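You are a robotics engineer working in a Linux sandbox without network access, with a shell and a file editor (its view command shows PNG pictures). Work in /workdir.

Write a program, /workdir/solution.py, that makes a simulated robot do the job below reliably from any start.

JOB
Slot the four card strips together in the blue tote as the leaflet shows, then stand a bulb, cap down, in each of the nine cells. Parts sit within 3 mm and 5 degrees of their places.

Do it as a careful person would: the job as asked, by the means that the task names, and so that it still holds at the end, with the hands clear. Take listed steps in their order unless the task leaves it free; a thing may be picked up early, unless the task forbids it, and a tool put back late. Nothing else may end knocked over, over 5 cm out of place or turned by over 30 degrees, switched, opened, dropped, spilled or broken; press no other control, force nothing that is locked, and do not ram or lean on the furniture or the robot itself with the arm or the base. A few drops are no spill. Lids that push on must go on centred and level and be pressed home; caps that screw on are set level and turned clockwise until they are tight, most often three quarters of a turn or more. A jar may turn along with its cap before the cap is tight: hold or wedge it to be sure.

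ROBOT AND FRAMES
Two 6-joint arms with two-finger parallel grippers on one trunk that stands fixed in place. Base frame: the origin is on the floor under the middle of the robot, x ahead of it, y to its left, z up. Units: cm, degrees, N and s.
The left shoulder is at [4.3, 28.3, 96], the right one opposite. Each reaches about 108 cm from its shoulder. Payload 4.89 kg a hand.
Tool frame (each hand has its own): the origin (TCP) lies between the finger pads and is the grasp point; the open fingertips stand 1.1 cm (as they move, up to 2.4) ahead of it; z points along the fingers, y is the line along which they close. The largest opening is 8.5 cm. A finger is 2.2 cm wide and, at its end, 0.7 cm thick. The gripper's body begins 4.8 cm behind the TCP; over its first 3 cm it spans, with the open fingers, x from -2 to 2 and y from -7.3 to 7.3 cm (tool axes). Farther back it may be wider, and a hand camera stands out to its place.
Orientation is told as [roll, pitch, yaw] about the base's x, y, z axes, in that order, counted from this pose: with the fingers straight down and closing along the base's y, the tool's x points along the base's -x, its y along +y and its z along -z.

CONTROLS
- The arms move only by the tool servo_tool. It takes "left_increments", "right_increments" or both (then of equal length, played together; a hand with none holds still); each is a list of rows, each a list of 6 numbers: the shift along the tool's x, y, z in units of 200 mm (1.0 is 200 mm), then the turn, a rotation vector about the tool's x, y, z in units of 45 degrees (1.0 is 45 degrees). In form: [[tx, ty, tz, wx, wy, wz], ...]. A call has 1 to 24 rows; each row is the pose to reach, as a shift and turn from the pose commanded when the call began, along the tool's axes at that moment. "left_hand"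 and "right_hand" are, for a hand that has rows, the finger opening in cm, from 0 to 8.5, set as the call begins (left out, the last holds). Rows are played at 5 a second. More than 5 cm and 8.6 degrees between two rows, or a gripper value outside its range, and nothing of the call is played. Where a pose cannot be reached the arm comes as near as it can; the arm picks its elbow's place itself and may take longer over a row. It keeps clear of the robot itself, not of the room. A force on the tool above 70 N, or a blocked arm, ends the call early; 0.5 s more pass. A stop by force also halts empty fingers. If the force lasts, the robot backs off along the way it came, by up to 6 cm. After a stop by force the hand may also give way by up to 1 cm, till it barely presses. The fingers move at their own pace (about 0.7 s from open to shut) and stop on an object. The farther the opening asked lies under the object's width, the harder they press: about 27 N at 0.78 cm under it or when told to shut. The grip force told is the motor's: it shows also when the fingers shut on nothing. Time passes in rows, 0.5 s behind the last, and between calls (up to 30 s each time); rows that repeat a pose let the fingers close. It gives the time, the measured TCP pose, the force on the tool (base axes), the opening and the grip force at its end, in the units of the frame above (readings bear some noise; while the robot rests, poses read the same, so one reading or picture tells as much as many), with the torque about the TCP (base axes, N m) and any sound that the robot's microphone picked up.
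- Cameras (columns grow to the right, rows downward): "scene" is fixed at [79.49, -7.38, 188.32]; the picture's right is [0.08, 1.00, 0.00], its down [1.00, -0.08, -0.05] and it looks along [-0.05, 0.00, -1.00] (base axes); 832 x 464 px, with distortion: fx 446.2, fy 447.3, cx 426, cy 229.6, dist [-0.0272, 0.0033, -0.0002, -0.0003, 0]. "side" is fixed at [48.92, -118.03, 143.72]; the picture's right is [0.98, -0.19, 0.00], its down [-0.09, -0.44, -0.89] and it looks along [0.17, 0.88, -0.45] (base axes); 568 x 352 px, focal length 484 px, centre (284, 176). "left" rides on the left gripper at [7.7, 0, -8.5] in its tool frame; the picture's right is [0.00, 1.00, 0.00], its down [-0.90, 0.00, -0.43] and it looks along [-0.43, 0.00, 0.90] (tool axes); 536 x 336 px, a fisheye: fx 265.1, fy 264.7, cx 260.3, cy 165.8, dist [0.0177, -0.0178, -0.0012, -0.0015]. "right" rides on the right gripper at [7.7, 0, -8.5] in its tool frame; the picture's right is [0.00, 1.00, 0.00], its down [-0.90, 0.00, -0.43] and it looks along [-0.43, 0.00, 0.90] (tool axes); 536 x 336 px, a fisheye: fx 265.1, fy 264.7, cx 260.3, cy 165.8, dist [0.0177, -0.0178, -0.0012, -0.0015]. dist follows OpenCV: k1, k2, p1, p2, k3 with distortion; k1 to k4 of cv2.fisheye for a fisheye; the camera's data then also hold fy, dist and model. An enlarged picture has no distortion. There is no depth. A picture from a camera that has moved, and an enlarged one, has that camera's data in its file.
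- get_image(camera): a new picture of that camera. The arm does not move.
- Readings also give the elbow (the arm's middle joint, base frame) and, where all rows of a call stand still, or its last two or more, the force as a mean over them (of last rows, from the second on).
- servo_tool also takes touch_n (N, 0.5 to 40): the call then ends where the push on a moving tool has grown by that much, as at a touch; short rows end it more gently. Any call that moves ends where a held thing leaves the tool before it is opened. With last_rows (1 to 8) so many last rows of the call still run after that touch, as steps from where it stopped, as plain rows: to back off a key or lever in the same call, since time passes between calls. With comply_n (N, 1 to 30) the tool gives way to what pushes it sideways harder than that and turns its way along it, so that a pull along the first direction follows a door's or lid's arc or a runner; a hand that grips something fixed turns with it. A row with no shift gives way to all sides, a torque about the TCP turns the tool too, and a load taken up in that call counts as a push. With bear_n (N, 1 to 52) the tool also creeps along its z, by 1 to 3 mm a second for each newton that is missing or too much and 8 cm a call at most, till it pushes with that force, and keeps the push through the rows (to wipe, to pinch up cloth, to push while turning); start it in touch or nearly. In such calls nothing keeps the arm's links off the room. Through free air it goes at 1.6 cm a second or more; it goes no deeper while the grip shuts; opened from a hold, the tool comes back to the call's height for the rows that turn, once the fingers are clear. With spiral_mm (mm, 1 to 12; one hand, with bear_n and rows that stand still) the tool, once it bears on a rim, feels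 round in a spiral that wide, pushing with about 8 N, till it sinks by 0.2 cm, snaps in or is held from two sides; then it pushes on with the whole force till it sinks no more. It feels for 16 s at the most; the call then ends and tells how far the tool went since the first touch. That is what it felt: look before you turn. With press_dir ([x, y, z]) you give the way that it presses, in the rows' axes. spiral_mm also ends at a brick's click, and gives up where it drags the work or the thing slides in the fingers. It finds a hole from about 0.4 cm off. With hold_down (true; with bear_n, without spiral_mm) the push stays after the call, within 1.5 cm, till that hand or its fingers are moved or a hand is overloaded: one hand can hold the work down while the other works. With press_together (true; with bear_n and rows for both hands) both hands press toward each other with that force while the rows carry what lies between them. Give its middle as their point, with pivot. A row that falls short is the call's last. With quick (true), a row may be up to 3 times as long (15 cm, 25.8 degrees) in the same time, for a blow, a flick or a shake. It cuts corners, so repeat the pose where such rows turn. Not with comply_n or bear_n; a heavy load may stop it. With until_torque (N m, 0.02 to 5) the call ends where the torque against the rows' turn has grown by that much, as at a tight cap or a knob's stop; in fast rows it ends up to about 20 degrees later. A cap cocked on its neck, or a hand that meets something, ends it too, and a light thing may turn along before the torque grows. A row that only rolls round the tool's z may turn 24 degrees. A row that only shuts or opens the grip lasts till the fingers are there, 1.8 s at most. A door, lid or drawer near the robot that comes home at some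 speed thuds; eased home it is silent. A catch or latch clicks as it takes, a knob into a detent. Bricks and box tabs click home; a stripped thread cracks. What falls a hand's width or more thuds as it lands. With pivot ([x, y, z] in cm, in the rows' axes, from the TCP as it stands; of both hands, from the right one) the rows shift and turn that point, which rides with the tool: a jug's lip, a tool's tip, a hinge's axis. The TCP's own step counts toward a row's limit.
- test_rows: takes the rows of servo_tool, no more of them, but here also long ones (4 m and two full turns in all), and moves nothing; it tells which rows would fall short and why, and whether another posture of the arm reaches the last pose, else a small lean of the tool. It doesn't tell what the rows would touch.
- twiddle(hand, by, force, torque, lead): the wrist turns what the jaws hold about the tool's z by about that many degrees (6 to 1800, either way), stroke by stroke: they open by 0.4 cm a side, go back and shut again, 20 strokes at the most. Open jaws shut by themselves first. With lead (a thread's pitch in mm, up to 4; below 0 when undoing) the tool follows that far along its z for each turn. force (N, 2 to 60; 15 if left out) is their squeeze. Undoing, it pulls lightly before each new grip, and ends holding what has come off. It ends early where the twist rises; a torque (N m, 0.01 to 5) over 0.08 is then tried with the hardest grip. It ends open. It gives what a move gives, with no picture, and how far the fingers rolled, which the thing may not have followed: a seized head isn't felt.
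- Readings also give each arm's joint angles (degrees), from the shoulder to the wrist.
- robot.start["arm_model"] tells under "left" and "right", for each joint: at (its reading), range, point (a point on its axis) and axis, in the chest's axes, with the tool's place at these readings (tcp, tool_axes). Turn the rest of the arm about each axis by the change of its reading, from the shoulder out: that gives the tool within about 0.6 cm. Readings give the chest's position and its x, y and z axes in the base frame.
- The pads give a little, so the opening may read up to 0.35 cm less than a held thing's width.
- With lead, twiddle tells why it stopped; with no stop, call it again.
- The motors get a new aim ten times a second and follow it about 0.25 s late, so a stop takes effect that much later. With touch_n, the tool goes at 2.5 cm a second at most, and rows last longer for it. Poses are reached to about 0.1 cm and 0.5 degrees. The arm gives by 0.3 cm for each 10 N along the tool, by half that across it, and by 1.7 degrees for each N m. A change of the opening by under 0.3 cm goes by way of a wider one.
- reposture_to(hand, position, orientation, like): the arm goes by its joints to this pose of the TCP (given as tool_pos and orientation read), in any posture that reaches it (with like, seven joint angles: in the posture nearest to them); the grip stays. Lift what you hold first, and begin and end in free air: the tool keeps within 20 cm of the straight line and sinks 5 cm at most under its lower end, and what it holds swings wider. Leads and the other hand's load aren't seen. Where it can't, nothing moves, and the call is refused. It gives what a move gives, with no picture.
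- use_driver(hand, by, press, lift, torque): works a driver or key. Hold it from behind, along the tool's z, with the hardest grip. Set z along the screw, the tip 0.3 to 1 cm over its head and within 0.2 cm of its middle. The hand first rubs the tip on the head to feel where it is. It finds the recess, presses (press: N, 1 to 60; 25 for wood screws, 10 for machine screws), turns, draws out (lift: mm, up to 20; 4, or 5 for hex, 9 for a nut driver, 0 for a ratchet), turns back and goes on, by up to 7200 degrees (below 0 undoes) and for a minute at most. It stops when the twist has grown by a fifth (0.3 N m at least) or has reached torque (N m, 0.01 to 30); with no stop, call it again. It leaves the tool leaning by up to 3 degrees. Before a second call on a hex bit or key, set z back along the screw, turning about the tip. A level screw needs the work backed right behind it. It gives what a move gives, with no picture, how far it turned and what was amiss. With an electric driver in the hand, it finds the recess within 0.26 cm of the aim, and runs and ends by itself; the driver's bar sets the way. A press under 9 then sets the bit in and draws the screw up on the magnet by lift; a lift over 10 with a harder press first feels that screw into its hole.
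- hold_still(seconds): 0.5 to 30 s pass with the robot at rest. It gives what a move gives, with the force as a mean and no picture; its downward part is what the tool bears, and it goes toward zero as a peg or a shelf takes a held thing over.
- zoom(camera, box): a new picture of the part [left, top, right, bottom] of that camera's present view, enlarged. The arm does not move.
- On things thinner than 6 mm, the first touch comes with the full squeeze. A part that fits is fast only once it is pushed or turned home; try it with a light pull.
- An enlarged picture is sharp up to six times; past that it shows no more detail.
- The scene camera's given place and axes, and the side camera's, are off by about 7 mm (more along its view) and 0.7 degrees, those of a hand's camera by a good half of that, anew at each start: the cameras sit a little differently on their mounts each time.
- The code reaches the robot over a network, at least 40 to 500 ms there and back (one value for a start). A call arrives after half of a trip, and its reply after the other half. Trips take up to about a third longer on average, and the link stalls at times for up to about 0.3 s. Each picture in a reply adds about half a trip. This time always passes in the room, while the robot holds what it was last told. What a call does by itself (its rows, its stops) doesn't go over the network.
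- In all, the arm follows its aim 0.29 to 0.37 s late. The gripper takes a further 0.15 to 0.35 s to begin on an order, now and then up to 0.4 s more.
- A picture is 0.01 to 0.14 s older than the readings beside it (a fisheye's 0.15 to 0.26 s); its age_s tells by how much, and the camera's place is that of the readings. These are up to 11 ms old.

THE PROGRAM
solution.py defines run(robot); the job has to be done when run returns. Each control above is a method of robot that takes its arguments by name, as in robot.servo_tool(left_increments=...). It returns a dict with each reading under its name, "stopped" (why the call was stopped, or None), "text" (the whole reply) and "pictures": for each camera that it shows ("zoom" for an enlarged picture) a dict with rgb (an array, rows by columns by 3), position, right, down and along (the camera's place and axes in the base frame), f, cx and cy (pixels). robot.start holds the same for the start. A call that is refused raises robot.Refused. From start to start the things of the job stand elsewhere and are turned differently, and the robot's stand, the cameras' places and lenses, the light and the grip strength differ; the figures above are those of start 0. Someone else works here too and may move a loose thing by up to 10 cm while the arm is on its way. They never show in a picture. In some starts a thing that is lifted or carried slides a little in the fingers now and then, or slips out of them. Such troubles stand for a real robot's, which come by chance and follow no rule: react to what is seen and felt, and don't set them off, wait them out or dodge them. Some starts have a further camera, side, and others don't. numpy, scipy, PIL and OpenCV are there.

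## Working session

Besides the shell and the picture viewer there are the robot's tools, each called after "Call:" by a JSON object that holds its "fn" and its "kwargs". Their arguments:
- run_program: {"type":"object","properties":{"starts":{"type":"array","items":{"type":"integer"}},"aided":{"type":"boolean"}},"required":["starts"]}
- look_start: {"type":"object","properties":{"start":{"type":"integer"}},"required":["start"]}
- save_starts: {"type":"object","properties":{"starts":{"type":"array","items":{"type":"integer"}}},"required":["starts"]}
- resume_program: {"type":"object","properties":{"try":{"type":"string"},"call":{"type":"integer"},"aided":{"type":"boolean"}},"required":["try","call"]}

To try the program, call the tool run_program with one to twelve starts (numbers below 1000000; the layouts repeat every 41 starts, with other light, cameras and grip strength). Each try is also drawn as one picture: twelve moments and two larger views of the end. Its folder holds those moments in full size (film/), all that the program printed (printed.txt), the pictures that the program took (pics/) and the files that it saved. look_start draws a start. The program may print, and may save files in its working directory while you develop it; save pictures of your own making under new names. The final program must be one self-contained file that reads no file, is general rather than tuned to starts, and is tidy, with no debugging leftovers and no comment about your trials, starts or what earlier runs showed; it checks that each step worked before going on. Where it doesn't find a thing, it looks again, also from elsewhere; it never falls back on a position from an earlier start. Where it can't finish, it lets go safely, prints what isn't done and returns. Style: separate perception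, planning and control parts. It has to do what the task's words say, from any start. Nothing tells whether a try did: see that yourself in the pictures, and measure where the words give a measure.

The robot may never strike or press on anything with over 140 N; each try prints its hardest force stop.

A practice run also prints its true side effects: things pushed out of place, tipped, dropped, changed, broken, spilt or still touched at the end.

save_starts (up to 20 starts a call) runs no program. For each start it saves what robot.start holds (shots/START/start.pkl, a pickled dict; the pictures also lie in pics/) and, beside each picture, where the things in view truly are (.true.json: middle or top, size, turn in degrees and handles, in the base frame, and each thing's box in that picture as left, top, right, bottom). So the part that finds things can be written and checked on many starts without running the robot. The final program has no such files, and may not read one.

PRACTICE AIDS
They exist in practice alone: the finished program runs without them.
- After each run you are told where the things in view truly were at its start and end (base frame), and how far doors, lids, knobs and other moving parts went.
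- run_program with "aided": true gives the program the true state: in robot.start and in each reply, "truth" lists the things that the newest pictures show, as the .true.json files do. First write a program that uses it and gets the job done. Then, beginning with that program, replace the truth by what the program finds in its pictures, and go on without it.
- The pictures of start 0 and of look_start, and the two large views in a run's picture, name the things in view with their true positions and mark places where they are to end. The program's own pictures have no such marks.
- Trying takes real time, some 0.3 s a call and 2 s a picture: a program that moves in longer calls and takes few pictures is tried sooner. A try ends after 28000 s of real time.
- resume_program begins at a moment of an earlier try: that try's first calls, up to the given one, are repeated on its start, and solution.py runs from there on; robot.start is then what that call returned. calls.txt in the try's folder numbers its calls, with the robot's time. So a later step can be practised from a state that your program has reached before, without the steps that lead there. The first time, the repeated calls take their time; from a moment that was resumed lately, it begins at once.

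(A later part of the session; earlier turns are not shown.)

```bash
cd /workdir && ls -la . src dev && cat build.sh && cat src/a_geometry.py src/b_models.py
```

```text
.:
total 100
drwxr-xr-x  9 agent agent  4096 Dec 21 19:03 .
drwxr-xr-x 22 root  root   4096 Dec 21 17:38 ..
-rwxr-xr-x  1 agent agent   139 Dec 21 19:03 build.sh
drwxr-xr-x  2 agent agent  4096 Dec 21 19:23 dev
drwxr-xr-x  2 agent agent  4096 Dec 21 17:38 pics
drwxr-xr-x 19 agent agent  4096 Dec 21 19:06 runs
drwxr-xr-x 62 agent agent  4096 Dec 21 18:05 shots
-rw-r--r--  1 agent agent 49231 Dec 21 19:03 solution.py
drwxr-xr-x  2 agent agent  4096 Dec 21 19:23 src
drwxr-xr-x  3 agent agent  4096 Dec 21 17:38 start0
-rw-r--r--  1 agent agent  1097 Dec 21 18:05 summ.py
drwxr-xr-x  2 agent agent  4096 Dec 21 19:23 view

dev:
total 76
drwxr-xr-x 2 agent agent 4096 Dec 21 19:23 .
drwxr-xr-x 9 agent agent 4096 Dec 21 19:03 ..
-rw-r--r-- 1 agent agent 2164 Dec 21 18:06 base.py
-rw-r--r-- 1 agent agent  943 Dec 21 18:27 bot2.py
-rw-r--r-- 1 agent agent 1635 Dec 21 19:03 collect.py
-rw-r--r-- 1 agent agent 1416 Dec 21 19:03 fake.py
-rw-r--r-- 1 agent agent 3564 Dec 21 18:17 fit0.py
-rw-r--r-- 1 agent agent 1657 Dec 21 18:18 fit1.py
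-rw-r--r-- 1 agent agent  944 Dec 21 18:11 kin.py
-rw-r--r-- 1 agent agent 3190 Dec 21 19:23 lib.py
-rw-r--r-- 1 agent agent  801 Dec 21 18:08 mont.py
-rw-r--r-- 1 agent agent  676 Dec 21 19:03 rec.py
-rw-r--r-- 1 agent agent 1053 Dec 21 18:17 rect.py
-rw-r--r-- 1 agent agent  805 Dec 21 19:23 t_bulbs.py
-rw-r--r-- 1 agent agent 1126 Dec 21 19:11 t_cal.py
-rw-r--r-- 1 agent agent 1653 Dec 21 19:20 t_prof.py
-rw-r--r-- 1 agent agent 1122 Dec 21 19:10 t_res.py
-rw-r--r-- 1 agent agent  917 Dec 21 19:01 t_scene.py
-rw-r--r-- 1 agent agent 1267 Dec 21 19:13 t_strips.py

src:
total 84
drwxr-xr-x 2 agent agent  4096 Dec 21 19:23 .
drwxr-xr-x 9 agent agent  4096 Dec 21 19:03 ..
-rw-r--r-- 1 agent agent  6442 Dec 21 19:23 a_geometry.py
-rw-r--r-- 1 agent agent 14740 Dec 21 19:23 b_models.py
-rw-r--r-- 1 agent agent  7387 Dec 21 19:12 c_views.py
-rw-r--r-- 1 agent agent 11238 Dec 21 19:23 d_finding.py
-rw-r--r-- 1 agent agent  8604 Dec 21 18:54 e_reach.py
-rw-r--r-- 1 agent agent 10293 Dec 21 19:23 f_plans.py
-rw-r--r-- 1 agent agent  6825 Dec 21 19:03 g_control.py
#!/bin/bash
cd /workdir; cat src/*.py "$@" > solution.py; python3 -c "compile(open('solution.py').read(),'s','exec')" && wc -l solution.py
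"""Slot four card strips together in the blue tote, then stand a bulb in each of its nine cells.

The file has five parts: geometry, the models of the things, perception, planning and control,
followed by the job that ties them together. Lengths are in cm, angles in degrees, and poses are
4 x 4 matrices in the robot's base frame.
"""
import collections
import copy
import itertools

import cv2
import numpy as np
from scipy import ndimage
from scipy.spatial.transform import Rotation

TABLE = 74.0
HANDS = ('left', 'right')


# ======================================================================================
# Geometry
# ======================================================================================

X, Y, Z = np.eye(3)


def unit(v):
    v = np.asarray(v, float)
    return v / np.maximum(np.linalg.norm(v, axis=-1, keepdims=True), 1e-9)


def frame(rotation, position):
    """The pose, or the stack of poses, with these rotation matrices and positions."""
    rotation, position = np.asarray(rotation, float), np.asarray(position, float)
    pose = np.zeros(np.broadcast_shapes(rotation.shape[:-2], position.shape[:-1]) + (4, 4))
    pose[..., :3, :3], pose[..., :3, 3], pose[..., 3, 3] = rotation, position, 1
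    return pose


def shift(vector):
    return frame(np.eye(3), vector)


def turn(axis, degrees):
    vector = np.asarray(degrees, float)[..., None] * axis
    rotation = Rotation.from_rotvec(vector.reshape(-1, 3), degrees=True).as_matrix()
    return frame(rotation.reshape(vector.shape + (3,)), np.zeros(3))


def twist(step):
    """The pose of six numbers: a shift and a rotation vector."""
    step = np.asarray(step, float)
    return frame(Rotation.from_rotvec(step[..., 3:], degrees=True).as_matrix(), step[..., :3])


def untwist(pose):
    rotation = Rotation.from_matrix(pose[..., :3, :3]).as_rotvec(degrees=True)
    return np.concatenate([pose[..., :3, 3], rotation], -1)


def inverse(pose):
    back = np.swapaxes(pose[..., :3, :3], -1, -2)
    return frame(back, -(back @ pose[..., :3, 3:])[..., 0])


def apply(pose, points):
    """Points (n, 3) of a pose's own frame, in the frame that the pose is told in."""
    return np.asarray(points, float) @ np.swapaxes(pose[..., :3, :3], -1, -2) + pose[..., None, :3, 3]


def place(pose):
    return pose[..., :3, 3]


def standing(x, y, yaw=0.0, z=TABLE):
    return shift([x, y, z]) @ turn(Z, yaw)


def heading(pose):
    return np.degrees(np.arctan2(pose[1, 0], pose[0, 0]))


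def angle(a, b):
    return np.degrees(np.arccos(np.clip(np.sum(unit(a) * unit(b), -1), -1, 1)))


def gap(a, b):
    """The distance between the places of two poses."""
    return np.linalg.norm(place(a) - place(b), axis=-1)


def pointing(direction, position):
    """A pose, or a stack of them, whose z axis points in this direction."""
    z = unit(direction)
    x = unit(np.cross(np.where(np.abs(z[..., 2:]) < 0.9, Z, Y), z))
    return frame(np.stack([x, np.cross(z, x), z], -1), position)


def circle(count):
    angles = np.linspace(0, 2 * np.pi, count, endpoint=False)
    return np.stack([np.cos(angles), np.sin(angles), 0 * angles], -1)


def between(a, b, steps):
    """Poses on the straight way from a to b, without a."""
    return a @ twist(np.outer(np.arange(1, steps + 1) / steps, untwist(inverse(a) @ b)))


class Solids:
    """Boxes (pose, half sizes) and balls (x, y, z, radius) that take up room and block sight."""

    def __init__(self, boxes=(), balls=()):
        self.boxes = list(boxes)
        self.balls = np.reshape(np.asarray(balls, float), (-1, 4))

    def __add__(self, other):
        return Solids(self.boxes + other.boxes, np.vstack([self.balls, other.balls]))

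    def moved(self, pose):
        return Solids([(pose @ at, half) for at, half in self.boxes],
                      np.c_[apply(pose, self.balls[:, :3]), self.balls[:, 3]])

    def distance(self, points, limit=10.0):
        """How far each point lies from the nearest solid (below zero inside), up to a limit."""
        flat = points.reshape(-1, 3)
        limits = np.broadcast_to(limit, points.shape[:-1]).ravel()
        nearest = limits.astype(float)
        low, high = (flat - limits[:, None]).T.copy(), (flat + limits[:, None]).T.copy()

        def near(centre, span):
            index = np.flatnonzero((low[2] < centre[2] + span[2]) & (high[2] > centre[2] - span[2]))
            for k in (0, 1):
                index = index[(low[k, index] < centre[k] + span[k]) & (high[k, index] > centre[k] - span[k])]
            return index

        for at, half in self.boxes:
            index = near(place(at), np.abs(at[:3, :3]) @ half)
            if len(index):
                out = np.abs((flat[index] - place(at)) @ at[:3, :3]) - half
                away = np.linalg.norm(np.maximum(out, 0), axis=1) + np.minimum(out.max(1), 0)
                nearest[index] = np.minimum(nearest[index], away)
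        for ball in self.balls:
            index = near(ball[:3], ball[[3, 3, 3]])
            if len(index):
                nearest[index] = np.minimum(nearest[index], np.linalg.norm(flat[index] - ball[:3], axis=1) - ball[3])
        return nearest.reshape(points.shape[:-1])

    def hide(self, points, eye, margin=0.1, skip=0.15):
        """Which points an eye cannot see. What lies within `skip` of a point does not hide it."""
        length = np.linalg.norm(eye - points, axis=1)
        ray = (eye - points) / length[:, None]
        hidden = np.zeros(len(points), bool)
        for at, half in self.boxes:
            start, way = (points - place(at)) @ at[:3, :3], ray @ at[:3, :3]
            way = np.where(np.abs(way) < 1e-9, 1e-9, way)
            first, second = (-half - margin - start) / way, (half + margin - start) / way
            enter, leave = np.minimum(first, second).max(1), np.maximum(first, second).min(1)
            hidden |= (enter < leave) & (enter > skip) & (enter < length)
        if len(self.balls):
            offset = self.balls[None, :, :3] - points[:, None]
            along = np.einsum('ijk,ik->ij', offset, ray)
            aside = np.einsum('ijk,ijk->ij', offset, offset) - along ** 2
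            hidden |= np.any((aside < (self.balls[:, 3] + margin) ** 2) & (along > skip)
                             & (along < length[:, None] - 3), axis=1)
        return hidden


def box(low, high):
    low, high = np.array(low, float), np.array(high, float)
    return shift((low + high) / 2), (high - low) / 2


# ======================================================================================
# Models of the things
#
# Each has a pose, the solids that it takes up, and an outline: points on the edges that an
# eye sees, their outward normals, and the mix of red, green and blue that falls off there.
# ======================================================================================

REDNESS = np.array([1.0, 0.0, 0.0])
BLUENESS = np.array([0.0, -1.0, 1.0])
BRIGHT_BLUE = np.array([0.0, 0.0, 1.0])
NOT_GREEN = np.array([1.0, -1.0, 0.0])


def edge(start, end, outward, eye, colour, spacing=0.6):
    """The outline of one straight edge, as rows of point, normal and colour."""
    start, end = np.asarray(start, float), np.asarray(end, float)
    count = max(1, round(np.linalg.norm(end - start) / spacing))
    points = start + np.outer((np.arange(count) + 0.5) / count, end - start)
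    normals = unit(np.cross(end - start, points - eye))
    normals *= np.sign(normals @ outward)[:, None]
    return np.c_[points, normals, np.tile(colour, (count, 1))]


def ring(centre, radius, sign, eye, colour):
    """The outline of a level ring's outer (+1) or inner (-1) edge, where its wall is in sight."""
    out = circle(20)
    points = centre + radius * out
    normals = unit(np.cross(np.cross(Z, out), points - eye))
    normals *= np.sign(sign * np.sum(normals * out, 1))[:, None]
    rows = np.c_[points, normals, np.tile(colour, (len(out), 1))]
    return rows[np.sum(sign * out * unit(eye - points), 1) > 0.02]


def rectangle(half_x, half_y, z=0.0, count=6):
    """Points on the border of a level rectangle."""
    along, ones = np.linspace(-1, 1, count + 2)[1:-1], np.ones(count)
    border = np.vstack([np.c_[along, ones], np.c_[along, -ones], np.c_[ones, along], np.c_[-ones, along]])
    return np.c_[border * [half_x, half_y], np.full(len(border), z)]


def is_blue(rgb):
    return np.clip((rgb[..., 2] - rgb[..., :2].max(-1)) / (rgb[..., 2] + 0.05) / 0.1 - 1.2, 0, 1)


def is_green(rgb):
    return np.clip((rgb[..., 1] - rgb[..., 0]) / (rgb[..., 1] + 0.03) / 0.12 - 1.2, 0, 1) * (1 - is_blue(rgb))


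def is_plain(rgb):
    """Neither the table's green nor the tote's blue."""
    return 1 - is_green(rgb) - is_blue(rgb)


def is_dark(rgb):
    return is_plain(rgb) * np.clip((0.5 - rgb[..., 0]) / 0.1, 0, 1)


def is_light(rgb):
    return is_plain(rgb) - is_dark(rgb)


def warmth(rgb):
    return (rgb[..., 0] - rgb[..., 2]) / (rgb[..., 0] + 0.03)


def is_brown(rgb):
    return np.clip((warmth(rgb) - 0.27) / 0.13, 0, 1) * np.clip(rgb[..., 0] / 0.1 - 2, 0, 1)


def is_white(rgb):
    return is_plain(rgb) * np.clip((rgb[..., 0] - 0.3) / 0.12, 0, 1) * np.clip((0.42 - warmth(rgb)) / 0.13, 0, 1)


def paleness(rgb):
    return rgb.min(-1)


class Thing:
    def __init__(self, pose):
        self.pose = pose

    def at(self, pose):
        """The same thing in another pose."""
        other = copy.copy(self)
        other.pose = pose
        return other

    def solids(self):
        return self.shape().moved(self.pose)


class Tray(Thing):
    """A tray with three by three sockets for bulbs. Its origin is the middle of its underside."""
    CELLS = list(itertools.product((-1, 0, 1), repeat=2))

    def socket(self, cell, height):
        return np.array([cell[0] * self.PITCH[0], cell[1] * self.PITCH[1], height])

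    def seat(self, cell):
        """The pose of a bulb that stands in a cell's socket."""
        return self.pose @ shift(self.socket(cell, self.FLOOR + Bulb.FOOT))

    def covers(self, point):
        return np.all(np.abs(apply(inverse(self.pose), [point])[0, :2]) < self.HALF)

    def sides(self):
        """For each side: its outward direction and distance, its own direction and half length."""
        return [(sign * out, self.HALF[k], along, self.HALF[1 - k])
                for k, (out, along) in enumerate([(X, Y), (Y, X)]) for sign in (1, -1)]

    def socket_outlines(self, eye, colour):
        return [ring(self.socket(cell, self.SOCKET_TOP), radius, sign, eye, colour)
                for cell in self.CELLS for radius, sign in zip(self.SOCKET_RADII, (-1, 1))]

    def socket_boxes(self):
        corner = np.array([self.SOCKET_RADII[1], self.SOCKET_RADII[1], 0]) * 0.93
        return [box(self.socket(cell, 0) - corner, self.socket(cell, self.SOCKET_TOP) + corner)
                for cell in self.CELLS]


class Tote(Tray):
    HALF, HEIGHT, WALL, FLOOR = (12.4, 11.5), 5.6, 0.37, 0.4
    PITCH, SOCKET_TOP, SOCKET_RADII = (8.0, 7.4), 2.62, (1.385, 1.74)
    GROOVES = list(itertools.product(('white', 'brown'), (-1, 1)))

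    def pattern(self):
        inside = np.vstack([rectangle(10.4, 9.5, 4), rectangle(5, 5, 2, 2)])
        return [(inside, is_blue, 1), (rectangle(14.9, 14, 4), is_blue, -1)]

    def walls(self):
        boxes = []
        for out, distance, along, half in self.sides():
            middle = out * (distance - self.WALL / 2) + Z * self.HEIGHT / 2
            boxes.append((shift(middle), np.abs(out) * self.WALL / 2 + along * half + Z * self.HEIGHT / 2))
        return boxes

    def shape(self):
        floor = box([-self.HALF[0], -self.HALF[1], 0], [*self.HALF, self.FLOOR])
        return Solids(self.walls() + [floor] + self.socket_boxes())

    def outline(self, eye, coarse):
        rows = []
        for out, distance, along, half in self.sides():
            ends = np.outer([-1, 1], along) * (half - 0.7) + out * distance
            top = ends + Z * self.HEIGHT
            if eye @ out < distance:
                rows.append(edge(*top, out + Z, eye, BLUENESS))
                if not coarse and eye @ out < distance - 2:
                    rows.append(edge(*(top - out * self.WALL), -out, eye, BRIGHT_BLUE))
            else:
                rows.append(edge(*ends, out - Z, eye, BLUENESS, 0.6 if coarse else 2.0))
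                if not coarse and eye @ out > distance + 2:
                    rows.append(edge(*top, out, eye, BRIGHT_BLUE))
        if not coarse:
            rings = np.vstack(self.socket_outlines(eye, BRIGHT_BLUE))
            rows.append(rings[~Solids(self.walls()).hide(rings[:, :3], eye)])
        return np.vstack(rows)

    def groove(self, key):
        """The pose of a strip that is home in one of the two pairs of grooves for its colour."""
        colour, side = key
        height = self.FLOOR + Strip.HEIGHT / 2
        if colour == 'white':
            return self.pose @ shift([0, side * self.PITCH[1] / 2, height])
        return self.pose @ shift([side * self.PITCH[0] / 2, 0, height]) @ turn(Z, 90)


class Carrier(Tray):
    HALF, FLOOR = (10.8, 10.8), 0.6
    PITCH, SOCKET_TOP, SOCKET_RADII = (8.0, 8.0), 2.8, (1.42, 1.97)

    def pattern(self):
        inside = np.vstack([rectangle(9.6, 9.6), rectangle(4, 4, 0, 3)])
        return [(inside, is_dark, 1), (rectangle(12.2, 12.2), is_plain, -1)]

    def shape(self):
        return Solids([box([-self.HALF[0], -self.HALF[1], 0], [*self.HALF, self.FLOOR])] + self.socket_boxes())

    def outline(self, eye, coarse):
        rows = []
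        for out, distance, along, half in self.sides():
            ends = np.outer([-1, 1], along) * (half - 0.5) + out * distance
            far = eye @ out < distance
            rows.append(edge(*(ends + Z * self.FLOOR * far), out + (Z if far else -Z), eye, NOT_GREEN,
                             0.6 if coarse else 1.5))
        return np.vstack(rows if coarse else rows + self.socket_outlines(eye, REDNESS))


class Strip(Thing):
    """A card strip, x along it and z up as it stands in the tote: a white one has its two slots
    in the top edge, a brown one in the bottom edge."""
    HEIGHT, THICK, SLOT_DEPTH, SLOT_WIDTH = 6.6, 0.3, 3.4, 0.42
    KINDS = {'white': (23.8, 4.0, 1), 'brown': (22.0, 3.7, -1)}

    def __init__(self, colour, pose):
        super().__init__(pose)
        self.colour = colour
        self.length, self.slot, self.slot_side = self.KINDS[colour]
        self.half = np.array([self.length, self.THICK, self.HEIGHT]) / 2

    def shape(self):
        return Solids([box(-self.half, self.half)])

    def pattern(self):
        measure, upright = is_white if self.colour == 'white' else is_brown, turn(X, 90)
        x, z = self.half[0], self.half[2]
        inside = np.vstack([rectangle(x - 0.6, z - 0.6, count=4), rectangle(x - 5, 0.9, count=2)])
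        return [(apply(upright, inside), measure, 1), (apply(upright, rectangle(x + 0.8, z + 0.8, count=4)), measure, -1)]

    def balls(self):
        xs = np.linspace(0.3 - self.half[0], self.half[0] - 0.3, 17)
        return np.array([[x, 0, z, 0.3] for x in xs for z in (-3.0, -1.5, 0, 1.5, 3.0)])

    def borders(self, coarse):
        """The straight pieces of the cut border, as start, end and outward direction."""
        x, z, up = self.half[0] - 0.2, self.half[2], self.slot_side * Z
        pieces = [(-x * X - z * up, x * X - z * up, -up)]
        pieces += [(s * self.half[0] * X - (z - 0.3) * Z, s * self.half[0] * X + (z - 0.3) * Z, s * X)
                   for s in (-1, 1)]
        stops = [-x, -self.slot - 0.6, -self.slot + 0.6, self.slot - 0.6, self.slot + 0.6, x]
        pieces += [(a * X + z * up, b * X + z * up, up) for a, b in zip(stops[::2], stops[1::2])]
        if not coarse:
            for middle, s in itertools.product((-self.slot, self.slot), (-1, 1)):
                wall = (middle + s * self.SLOT_WIDTH / 2) * X
                pieces.append((wall + (z - self.SLOT_DEPTH + 0.5) * up, wall + (z - 0.9) * up, -s * X))
        return pieces

    def outline(self, eye, coarse):
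        face = Y * np.sign(eye[1])
        near = face * self.half[1]
        edge_on = abs(eye[1]) < 0.04 * np.linalg.norm(eye)
        rows = []
        for start, end, out in self.borders(coarse):
            spacing = 0.35 if out[0] else 0.7
            in_slot = out[0] and abs(start[0]) < self.half[0]
            sight = eye - (start + end) / 2
            if in_slot and abs(sight[0]) > 0.6 * abs(sight[1]):
                continue
            if sight @ out > 0:
                rows.append(edge(start - near, end - near, out - face, eye, REDNESS, spacing))
                if edge_on or (out[2] > 0 and not coarse and sight @ out > abs(sight[1])):
                    rows.append(edge(start + near, end + near, face - out * 0.1, eye, REDNESS, spacing))
            elif not edge_on:
                rows.append(edge(start + near, end + near, out + face, eye, REDNESS, spacing))
        return np.vstack(rows)


class Bulb(Thing):
    """A bulb. Its origin is the middle of the globe, and z points away from the cap."""
    RADIUS, FOOT = 2.41, 6.35
    PROFILE = np.array([(2.24, -0.87), (1.93, -1.6), (1.59, -2.4), (1.37, -3.2), (1.26, -3.9), (1.22, -5.3),
                        (1.18, -5.45), (1.06, -5.6), (0.85, -5.7)])

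    def balls(self):
        return np.array([[0, 0, 0, self.RADIUS], [0, 0, -2.0, 1.7], [0, 0, -3.6, 1.34], [0, 0, -5.05, 1.3]])

    def shape(self):
        return Solids(balls=self.balls())

    def lean(self):
        return angle(self.pose[:3, 2], Z)

    def globe_outline(self, eye, count=48):
        distance = np.linalg.norm(eye)
        sine = self.RADIUS / distance
        toward = pointing(eye, np.zeros(3))
        normals = apply(toward, circle(count) * np.sqrt(1 - sine ** 2) + sine * Z)
        return np.c_[normals * self.RADIUS, normals, np.tile(REDNESS, (count, 1))]

    def stem_outline(self, eye):
        lengths = np.r_[0, np.cumsum(np.linalg.norm(np.diff(self.PROFILE, axis=0), axis=1))]
        along = np.r_[np.arange(0, lengths[-4], 0.25), np.arange(lengths[-4], lengths[-1], 0.07)]
        radius, height = (np.interp(along, lengths, column) for column in self.PROFILE.T)
        slope = ndimage.gaussian_filter1d(np.gradient(np.c_[radius, height], along, axis=0), 1.5, axis=0)
        out, up = unit(slope[:, ::-1] * [-1, 1]).T
        aside = max(np.hypot(eye[0], eye[1]), 1e-6)
        cosine = (out * radius + up * (height - eye[2])) / np.maximum(out * aside, 1e-6)
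        rows = []
        for sign in (1, -1):
            bearing = np.arctan2(eye[1], eye[0]) + sign * np.arccos(np.clip(cosine, -1, 1))
            way = np.c_[np.cos(bearing), np.sin(bearing)]
            rows.append(np.c_[way * radius[:, None], height, way * out[:, None], up,
                              np.tile(REDNESS, (len(way), 1))][np.abs(cosine) < 1])
        rows = np.vstack(rows)
        return rows[~Solids(balls=self.balls()[:2]).hide(rows[:, :3], eye, margin=0.08, skip=1.0)]

    def outline(self, eye, coarse):
        globe = self.globe_outline(eye)
        return np.vstack([globe[globe[:, 2] > self.PROFILE[0, 1]], self.stem_outline(eye)])


class Globe(Bulb):
    """A bulb whose cap is yet to be found."""

    def outline(self, eye, coarse):
        return self.globe_outline(eye)


class Holder(Thing):
    """The wooden stand of the strips, x along the strips."""
    PITCH, FLOOR = 5.0, 0.8

    def pattern(self):
        inside = np.vstack([rectangle(4, 8.5, 1), rectangle(1, 5, 2, 3)])
        outside = np.vstack([rectangle(15, 13, 3)])
        return [(inside, is_brown, 1), (outside, is_brown, -1)]

    def shape(self):
        return Solids([box([-5, -9.5, 0], [5, 9.5, self.FLOOR]), box([-2.2, -9.5, 0], [2.2, 9.5, 2.6])])

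    def outline(self, eye, coarse):
        sides = [(s * out, distance, along * half) for s in (-1, 1)
                 for out, distance, along, half in ((X, 5, Y, 9.3), (Y, 9.5, X, 4.8))]
        return np.vstack([edge(out * distance - half + Z * self.FLOOR, out * distance + half + Z * self.FLOOR,
                               out + Z * (eye @ out < distance), eye, REDNESS) for out, distance, half in sides])


class Leaflet(Thing):
    """The leaning leaflet. Its origin is the middle of its lower edge, and x points behind it."""
    WIDTH, HEIGHT, LEAN = 42.0, 29.7, 26.0

    def pattern(self):
        sheet = turn(Y, self.LEAN - 90) @ shift(X * self.HEIGHT / 2)
        inside, outside = (rectangle(self.HEIGHT / 2 + step, self.WIDTH / 2 + step, count=8) for step in (-1.2, 2))
        return [(apply(sheet, inside), is_light, 1), (apply(sheet, outside), is_light, -1)]

    def shape(self):
        sheet, half = box([0, -self.WIDTH / 2, 0], [1, self.WIDTH / 2, self.HEIGHT])
        return Solids([(turn(Y, self.LEAN) @ sheet, half),
                       box([9, -self.WIDTH / 2, 0], [19, self.WIDTH / 2, 18])])

    def outline(self, eye, coarse):
        up, side = turn(Y, self.LEAN)[:3, 2] * self.HEIGHT, Y * self.WIDTH / 2
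        return np.vstack([edge(-side, side, -X - Z, eye, REDNESS, 1.5), edge(up - side, up + side, up, eye, REDNESS, 1.5),
                          edge(side, side + up, Y, eye, REDNESS, 1.5), edge(-side, up - side, -Y, eye, REDNESS, 1.5)])
```

```bash
cd /workdir && cat src/c_views.py src/d_finding.py
```

```text
# ======================================================================================
# Perception: pictures, and fitting outlines to them
# ======================================================================================

BLOOM = 0.3  # pixels by which blur makes a bright thing look larger


def sample(image, pixels):
    flat = pixels.reshape(-1, 2).astype(np.float32)
    rows = np.pad(flat, ((0, -len(flat) % 1024), (0, 0))).reshape(-1, 1024, 2)
    found = cv2.remap(image, rows, None, cv2.INTER_LINEAR, borderMode=cv2.BORDER_REPLICATE)
    return found.reshape((-1,) + image.shape[2:])[:len(flat)].reshape(pixels.shape[:-1] + image.shape[2:])


class View:
    """A picture with its camera. `mount` is the camera's correction, shared by all its pictures."""

    def __init__(self, picture, mount):
        self.rgb = cv2.GaussianBlur(np.asarray(picture['rgb'], np.float32) / 255, (0, 0), 0.6)
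        table = self.rgb[::4, ::4, 1][is_green(self.rgb[::4, ::4]) > 0.9]
        if len(table) > 100:
            self.rgb *= 0.62 / np.median(table)
        self.measures = {}
        self.size = np.array(self.rgb.shape[1::-1])
        u, _, vt = np.linalg.svd(np.c_[picture['right'], picture['down'], picture['along']])
        self.given = frame(u @ vt, picture['position'])
        self.mount = mount
        self.focal = np.array([picture['f'], picture.get('fy') or picture['f']])
        self.centre = np.array([picture['cx'], picture['cy']]) - 0.5
        self.distortion = picture.get('dist')
        self.fisheye = picture.get('model') == 'fisheye'
        self.blockers = Solids()

    @property
    def pose(self):
        return self.given @ twist(self.mount)

    def project(self, points):
        pose = self.pose
        x, y, z = np.moveaxis((np.asarray(points, float) - place(pose)) @ pose[:3, :3], -1, 0)
        k = self.distortion
        if self.fisheye:
            radius = np.maximum(np.hypot(x, y), 1e-9)
            theta = np.arctan2(radius, z)
            t = np.minimum(theta, 1.4) ** 2
            scale = theta * (1 + t * (k[0] + t * (k[1] + t * (k[2] + t * k[3])))) / radius
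            u, v = x * scale, y * scale
        else:
            u, v = x / np.maximum(z, 1e-3), y / np.maximum(z, 1e-3)
            if k is not None:
                t = np.minimum(u * u + v * v, 4)
                scale = 1 + t * (k[0] + t * (k[1] + t * k[4]))
                u, v = (u * scale + 2 * k[2] * u * v + k[3] * (t + 2 * u * u),
                        v * scale + k[2] * (t + 2 * v * v) + 2 * k[3] * u * v)
        return np.stack([u, v], -1) * self.focal + self.centre

    def within(self, pixels):
        inside = np.all((pixels > 2) & (pixels < self.size - 3), axis=-1)
        if self.fisheye:
            inside &= np.linalg.norm(pixels - self.centre, axis=-1) < 1.03 * self.focal[0]
        return inside

    def shows(self, points):
        """Which points fall within the picture."""
        return self.within(self.project(points))

    def colours(self, points):
        return sample(self.rgb, self.project(points))

    def likeness(self, measure, points):
        """A measure of colour at these points; nan outside the picture."""
        if measure not in self.measures:
            self.measures[measure] = measure(self.rgb).astype(np.float32)
        pixels = self.project(points)
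        return np.where(self.within(pixels), sample(self.measures[measure], pixels), np.nan)

    def pixel(self, points):
        """The size of a pixel at these points."""
        return np.linalg.norm(points - place(self.pose), axis=-1) / self.focal[0]


def visible_outline(thing, view, blockers, coarse):
    eye = place(view.pose)
    rows = thing.outline(apply(inverse(thing.pose), [eye])[0], coarse)
    points, normals = apply(thing.pose, rows[:, :3]), rows[:, 3:6] @ thing.pose[:3, :3].T
    seen = view.shows(points) & ~(view.blockers + blockers).hide(points, eye)
    return points[seen], normals[seen], rows[seen, 6:]


def find_edges(view, points, normals, colours, reach):
    """How far along each normal the colour falls off most steeply (nan where it does not)."""
    pixel = view.pixel(points)
    step = np.maximum(reach / 12, 0.3 * pixel)
    ticks = np.arange(-17, 18)
    samples = points[:, None] + (step[:, None] * ticks)[..., None] * normals[:, None]
    profile = np.einsum('ijk,ik->ij', view.colours(samples), colours)
    fall = -5 * ndimage.gaussian_filter1d(profile, 1.6, axis=1, order=1, mode='nearest')
    peaks = (fall >= np.roll(fall, 1, 1)) & (fall >= np.roll(fall, -1, 1)) & (np.abs(ticks) < 14)
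    best = np.argmax(fall * peaks * np.exp(-0.5 * (ticks / 10) ** 2), axis=1).clip(1, len(ticks) - 2)
    before, top, after = (fall[np.arange(len(best)), best + k] for k in (-1, 0, 1))
    finer = np.clip(0.5 * (before - after) / np.minimum(before - 2 * top + after, -1e-6), -1, 1)
    offsets = (ticks[best] + finer) * step - BLOOM * pixel
    return np.where((top > 0.025) & (top >= before) & (top >= after), offsets, np.nan)


def fit(thing, views, spread, reaches, blockers=None, mounts=(), mount_spread=None):
    """Move a thing so that its outline meets the edges in the views.

    `spread` tells how far the pose may be off, along and about the thing's own axes; `reaches` tells
    how far edges are sought in each round. The camera corrections in `mounts` are refined as well.
    Returns the share of the visible outline that lies on an edge in the end."""
    blockers = blockers or Solids()
    origin, start = thing.pose, [mount.copy() for mount in mounts]
    prior = 1 / np.maximum(np.concatenate([spread] + [mount_spread] * len(mounts)), 1e-4) ** 2

    def slopes(pose, points, normals):
        lever = np.cross(points - place(pose), normals) @ pose[:3, :3]
        return np.c_[normals @ pose[:3, :3], np.radians(lever)]

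    support = 0.0
    for reach in reaches:
        rows, offsets, pixels = [], [], []
        for view in views:
            points, normals, colours = visible_outline(thing, view, blockers, reach > 0.45)
            if len(points):
                rows.append(np.hstack([slopes(thing.pose, points, normals)] + [
                    -slopes(view.pose, points, normals) * (view.mount is mount) for mount in mounts]))
                offsets.append(find_edges(view, points, normals, colours, reach))
                pixels.append(view.pixel(points))
        if not rows:
            return 0.0
        rows, offsets, pixels = np.vstack(rows), np.concatenate(offsets), np.concatenate(pixels)
        found = ~np.isnan(offsets)
        if found.sum() < 8:
            return 0.0
        rows, offsets, pixels = rows[found], offsets[found], pixels[found]
        noise = np.maximum(0.7 * pixels + 0.01, reach / 6)
        gone = np.concatenate([untwist(inverse(origin) @ thing.pose)] + [m - s for m, s in zip(mounts, start)])
        step = np.zeros(len(gone))
        for slack in (4, 3, 2, 1.5, 1, 1):
            weights = 1 / (1 + ((offsets - rows @ step) / (slack * noise)) ** 2) ** 2 / (2 * noise) ** 2
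            step = np.linalg.solve(rows.T * weights @ rows + np.diag(prior), rows.T * weights @ offsets - prior * gone)
        thing.pose = thing.pose @ twist(step[:6])
        for k, mount in enumerate(mounts):
            mount += step[6 * k + 6:6 * k + 12]
        support = np.sum(np.abs(offsets - rows @ step) < pixels + 0.04) / len(found)
    return support


# ======================================================================================
# Perception: finding things
# ======================================================================================

WORKSPACE = np.array([[44, -68], [122, 68]])


def table_grid(step, z, low=WORKSPACE[0], high=WORKSPACE[1]):
    xs, ys = np.meshgrid(np.arange(low[0], high[0], step), np.arange(low[1], high[1], step))
    return np.c_[xs.ravel(), ys.ravel(), np.full(xs.size, z)]


def match(thing, poses, views):
    """How well the thing's pattern of colours meets the views in each of the poses; 1 at best."""
    score = np.zeros(len(poses))
    for points, measure, weight in thing.pattern():
        found = np.hstack([view.likeness(measure, apply(poses, points)) for view in views])
        seen = np.sum(~np.isnan(found), axis=1)
        unseen = np.maximum(0.6 * len(points) - seen, 0)
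        score += weight * (np.nansum(found, axis=1) + 0.5 * unseen) / (seen + unseen)
    return score


def best_apart(poses, scores, count, distance, turned=360.0):
    """The indices of the best poses that differ from each other."""
    chosen, left = [], np.argsort(-scores)
    while len(left) and len(chosen) < count:
        chosen.append(left[0])
        one, rest = poses[left[0]], poses[left]
        alike = np.minimum(*(np.abs(rest[:, :3, k] @ one[:3, k]) for k in (0, 1))) > np.cos(np.radians(min(turned, 180)))
        left = left[(gap(rest, one) > distance) | ~alike]
    return chosen


def climb(score, pose, spread, rounds=6, tries=60):
    """Improve a pose by trying ever smaller steps at random."""
    chance = np.random.default_rng(0)
    for scale in 0.7 ** np.arange(rounds):
        poses = pose @ twist(np.vstack([np.zeros(6), chance.normal(size=(tries, 6)) * spread * scale]))
        scores = score(poses)
        pose = poses[np.argmax(scores)]
    return pose, scores.max()


def flat(distance, degrees):
    """The spread of a thing that stands flat on the table."""
    return np.array([distance, distance, 0, 0, 0, degrees])


def find_standing(thing, views, yaws):
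    """Search the table for a thing. Returns it in its likeliest pose, or None."""
    points, measure, _ = thing.pattern()[0]
    spots = table_grid(2.0, TABLE)
    probes = spots[:, None] + points[::3] * [0.5, 0.5, 1]
    promise = sum(np.nan_to_num(view.likeness(measure, probes)).mean(1) for view in views)
    spots = spots[promise >= 0.4 * promise.max()]
    poses = (shift(spots)[:, None] @ turn(Z, np.array(yaws))).reshape(-1, 4, 4)
    best = best_apart(poses, match(thing, poses, views), 4, 6.0, 25.0)
    pose, score = max((climb(lambda tried: match(thing, tried, views), poses[k], flat(1.2, 6)) for k in best),
                      key=lambda found: found[1])
    return thing.at(pose) if score > 0.42 else None


def find_tote(views):
    """The tote is nearly square, so its outline has to tell which side is the longer one."""
    rough = find_standing(Tote(None), views, range(-45, 45, 10))
    if rough is None:
        return None
    totes = [rough.at(rough.pose @ turn(Z, yaw)) for yaw in (0, 90)]
    supports = [fit(tote, views, flat(2, 5), (2, 1, 0.5, 0.5)) for tote in totes]
    return totes[np.argmax(supports)]


def search_strips(colour, views, centres, turns, spread, count):
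    """The likeliest poses of a strip among the given places and turns, best first."""
    strip = Strip(colour, None)
    measure = strip.pattern()[0][1]
    probes = centres[:, None] + np.vstack([np.zeros(3), np.eye(3), -np.eye(3)]) * 1.2
    promise = np.mean([np.nan_to_num(view.likeness(measure, probes), nan=0.3).mean(1) for view in views], axis=0)
    centres = centres[np.argsort(-promise)[:80000 // len(turns)]]
    poses = (shift(centres)[:, None] @ turns).reshape(-1, 4, 4)
    scores = np.concatenate([match(strip, part, views) for part in np.array_split(poses, 10)])
    found = [climb(lambda tried: match(strip, tried, views), poses[k], spread, 8)
             for k in best_apart(poses, scores, count, 2.5, 20.0)]
    return [(strip.at(pose), score) for pose, score in sorted(found, key=lambda one: -one[1])]


def roundness(view, centres, count):
    """How well a pale ball of a globe's size stands out at each centre, from 0 to 1; nan if unseen."""
    facing = pointing(centres - place(view.pose), centres)
    core, inner, outer = (view.likeness(paleness, apply(facing, circle(count) * Bulb.RADIUS * share))
                          for share in (0.4, 0.78, 1.22))
    inner = np.minimum(core, inner)
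    return np.mean(np.clip((inner - outer) / (inner + 0.05) / 0.35, 0, 1) * np.clip(inner / 0.1 - 2.2, 0, 1), axis=1)


def search_globes(views, low, high, blockers):
    """The centres of globes between two corners of the table, the surest first."""
    centres = np.vstack([table_grid(0.45, TABLE + z, low, high) for z in (2.45, 3.2, 4.2, 5.3, 6.37, 6.97)])
    pale = np.array([view.likeness(paleness, centres) for view in views])
    centres = centres[np.sum(pale > 0.28, axis=0) >= np.maximum(0.5 * np.sum(~np.isnan(pale), axis=0), 1)]
    centres = centres[blockers.distance(centres, 2.0) > 1.2]
    if len(centres):
        centres = centres[np.any([roundness(view, centres, 4) > 0.65 for view in views], axis=0)]
    if not len(centres):
        return []
    scores = np.array([np.where((view.blockers + blockers).hide(centres, place(view.pose), 0.7), np.nan,
                                roundness(view, centres, 16)) for view in views])
    counts = np.sum(~np.isnan(scores), axis=0) + 0.5
    found, free = [], np.ones(len(centres), bool)
    while True:
        totals = free * (np.nansum(scores, axis=0) + 0.15) / counts
        best = np.argmax(totals)
        if totals[best] < 0.62:
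            return found
        found.append(centres[best])
        free &= np.linalg.norm(centres - centres[best], axis=1) > 4.2
        for view, row in zip(views, scores):
            eye = place(view.pose)
            if row[best] > 0.4:
                row[np.linalg.norm(np.cross(centres - eye, unit(centres[best] - eye)), axis=1) < 1.5] *= 0.3


def find_axis(centre, views, others):
    """The direction from a bulb's cap to its globe: the stem shows there, and the cap rests on something."""
    leans, azimuths = (np.radians(grid.reshape(-1, 1)) for grid in np.meshgrid(np.arange(0, 160, 4.0), np.arange(0, 360, 6.0)))
    axes = bearings(azimuths[:, 0])[0] * np.sin(leans) + np.cos(leans) * Z
    stem = Bulb(None).balls()[1:]
    gaps = (others.distance(centre + stem[:, 2:3] * axes[:, None], 4.0) - stem[:, 3]).min(1)
    likely = np.argsort(np.abs(gaps))[:700]
    axes, scores = axes[likely], -3 * np.abs(gaps[likely]) * len(views)
    depths, across = (grid.reshape(-1, 1) for grid in np.meshgrid(np.arange(1.5, 5.3, 0.75), (-0.9, 0, 0.9)))
    for view in views:
        eye = place(view.pose)
        normal = np.cross(axes, unit(centre - eye))
        points = centre - depths * axes[:, None] + across * unit(normal)[:, None]
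        hidden = (view.blockers + others).hide(points.reshape(-1, 3), eye, 0, 0.8).reshape(points.shape[:-1])
        beside = np.linalg.norm(np.cross(unit(points - eye), centre - eye), axis=-1) > Bulb.RADIUS + 0.25
        votes = np.nan_to_num(view.likeness(is_white, points) - 0.4) * beside * ~hidden
        scores += votes.sum(1) * np.linalg.norm(normal, axis=1)
    return axes[np.argmax(scores)]


def showing(views, point):
    """The views that have a point in sight."""
    return [view for view in views if view.shows(point) and not view.blockers.hide(point[None], place(view.pose))[0]]


def upright_bulb(centre, world):
    """The bulb, if a globe at this place stands on its cap in a socket or freely; else None."""
    for tray in filter(None, (world.tote, world.carrier)):
        for cell in tray.CELLS:
            seat = place(tray.seat(cell))
            if np.linalg.norm((centre - seat)[:2]) < 0.6 and abs(centre[2] - seat[2]) < 0.4:
                return Bulb(pointing(centre - seat + Z * Bulb.FOOT, [*centre[:2], seat[2]]))
    floor = TABLE + (Carrier.FLOOR if world.carrier and world.carrier.covers(centre) else 0)
    props = sum((thing.solids() for thing in (world.tote, world.holder, *world.strips) if thing), Solids())
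    if abs(centre[2] - floor - Bulb.FOOT) < 0.65 and props.distance(centre[None])[0] > Bulb.RADIUS + 0.15:
        return Bulb(shift([*centre[:2], floor + Bulb.FOOT]))
    return None


def find_bulbs(views, world, low=WORKSPACE[0], high=WORKSPACE[1]):
    """The bulbs between two corners of the table, loose or in the tote."""
    fixed = world.solids(bulbs=False)
    globes = [Globe(shift(centre)) for centre in search_globes(views, low, high, world.leaflet_solids())]
    bulbs = []
    for globe in globes:
        others = fixed + Solids(balls=[[*place(other.pose), Bulb.RADIUS] for other in globes if other is not globe])
        seen = showing(views, place(globe.pose))
        if fit(globe, seen, [1, 1, 1, 0, 0, 0], (0.8, 0.4, 0.2, 0.15), others) < 0.5:
            continue
        bulb = upright_bulb(place(globe.pose), world)
        if bulb is None:
            bulb = Bulb(pointing(find_axis(place(globe.pose), seen, others), place(globe.pose)))
            fit(bulb, seen, [0.1, 0.1, 0.1, 1, 5, 0], (0.5, 0.3, 0.15), others)
        sights = np.array([place(view.pose) - place(bulb.pose) for view in seen])
        bulb.sure = angle(sights[:, None], sights).max() > 14 or np.linalg.norm(sights, axis=1).min() < 34
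        bulbs.append(bulb)
    return bulbs


def colour_share(strip, views, blockers):
    """How much of what shows of a strip has the colour of its kind."""
    inside, measure, _ = strip.pattern()[0]
    points = apply(strip.pose, np.vstack([inside, np.outer(np.linspace(-10, 10, 8), X) + Z * strip.half[2]]))
    found = np.concatenate([view.likeness(measure, points[~(view.blockers + blockers).hide(points, place(view.pose))])
                            for view in views])
    return np.nanmean(found) if np.any(~np.isnan(found)) else 0.0


def find_racked_strips(colour, count, views, world):
    """The strips of one colour that stand in the holder."""
    middle = place(world.holder.pose)[:2]
    centres = table_grid(0.7, TABLE + Holder.FLOOR + Strip.HEIGHT / 2, middle - 11, middle + 11)
    turns = turn(Z, heading(world.holder.pose) + np.arange(-20, 21, 4))
    strips = []
    for strip, score in search_strips(colour, views, centres, turns, flat(0.5, 2), 5):
        if len(strips) < count and score > 0.25 and all(gap(strip.pose, other.pose) > 3 for other in strips):
            strips.append(strip)
    return strips


def refit_held(thing, tool, views, blockers):
    """Fit a held thing, which may have slid or swung between the pads. Returns it and its support."""
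    spread = [1, 0.05, 1.5, 0.7, 6, 0.5] if isinstance(thing, Strip) else [0.7, 0.1, 1, 2, 10, 0]
    pad = tool @ shift(Z)
    best, most = thing, 0.0
    for swing in (0, 10, -10, 22, -22, 38, -38):
        tried = thing.at(pad @ turn(Y, swing) @ inverse(pad) @ thing.pose)
        support = fit(tried, views, spread, (1.2, 0.7, 0.4, 0.25, 0.15, 0.1), blockers)
        if support > most + 0.03:
            best, most = tried, support
        if most > 0.72:
            break
    return best, most
```

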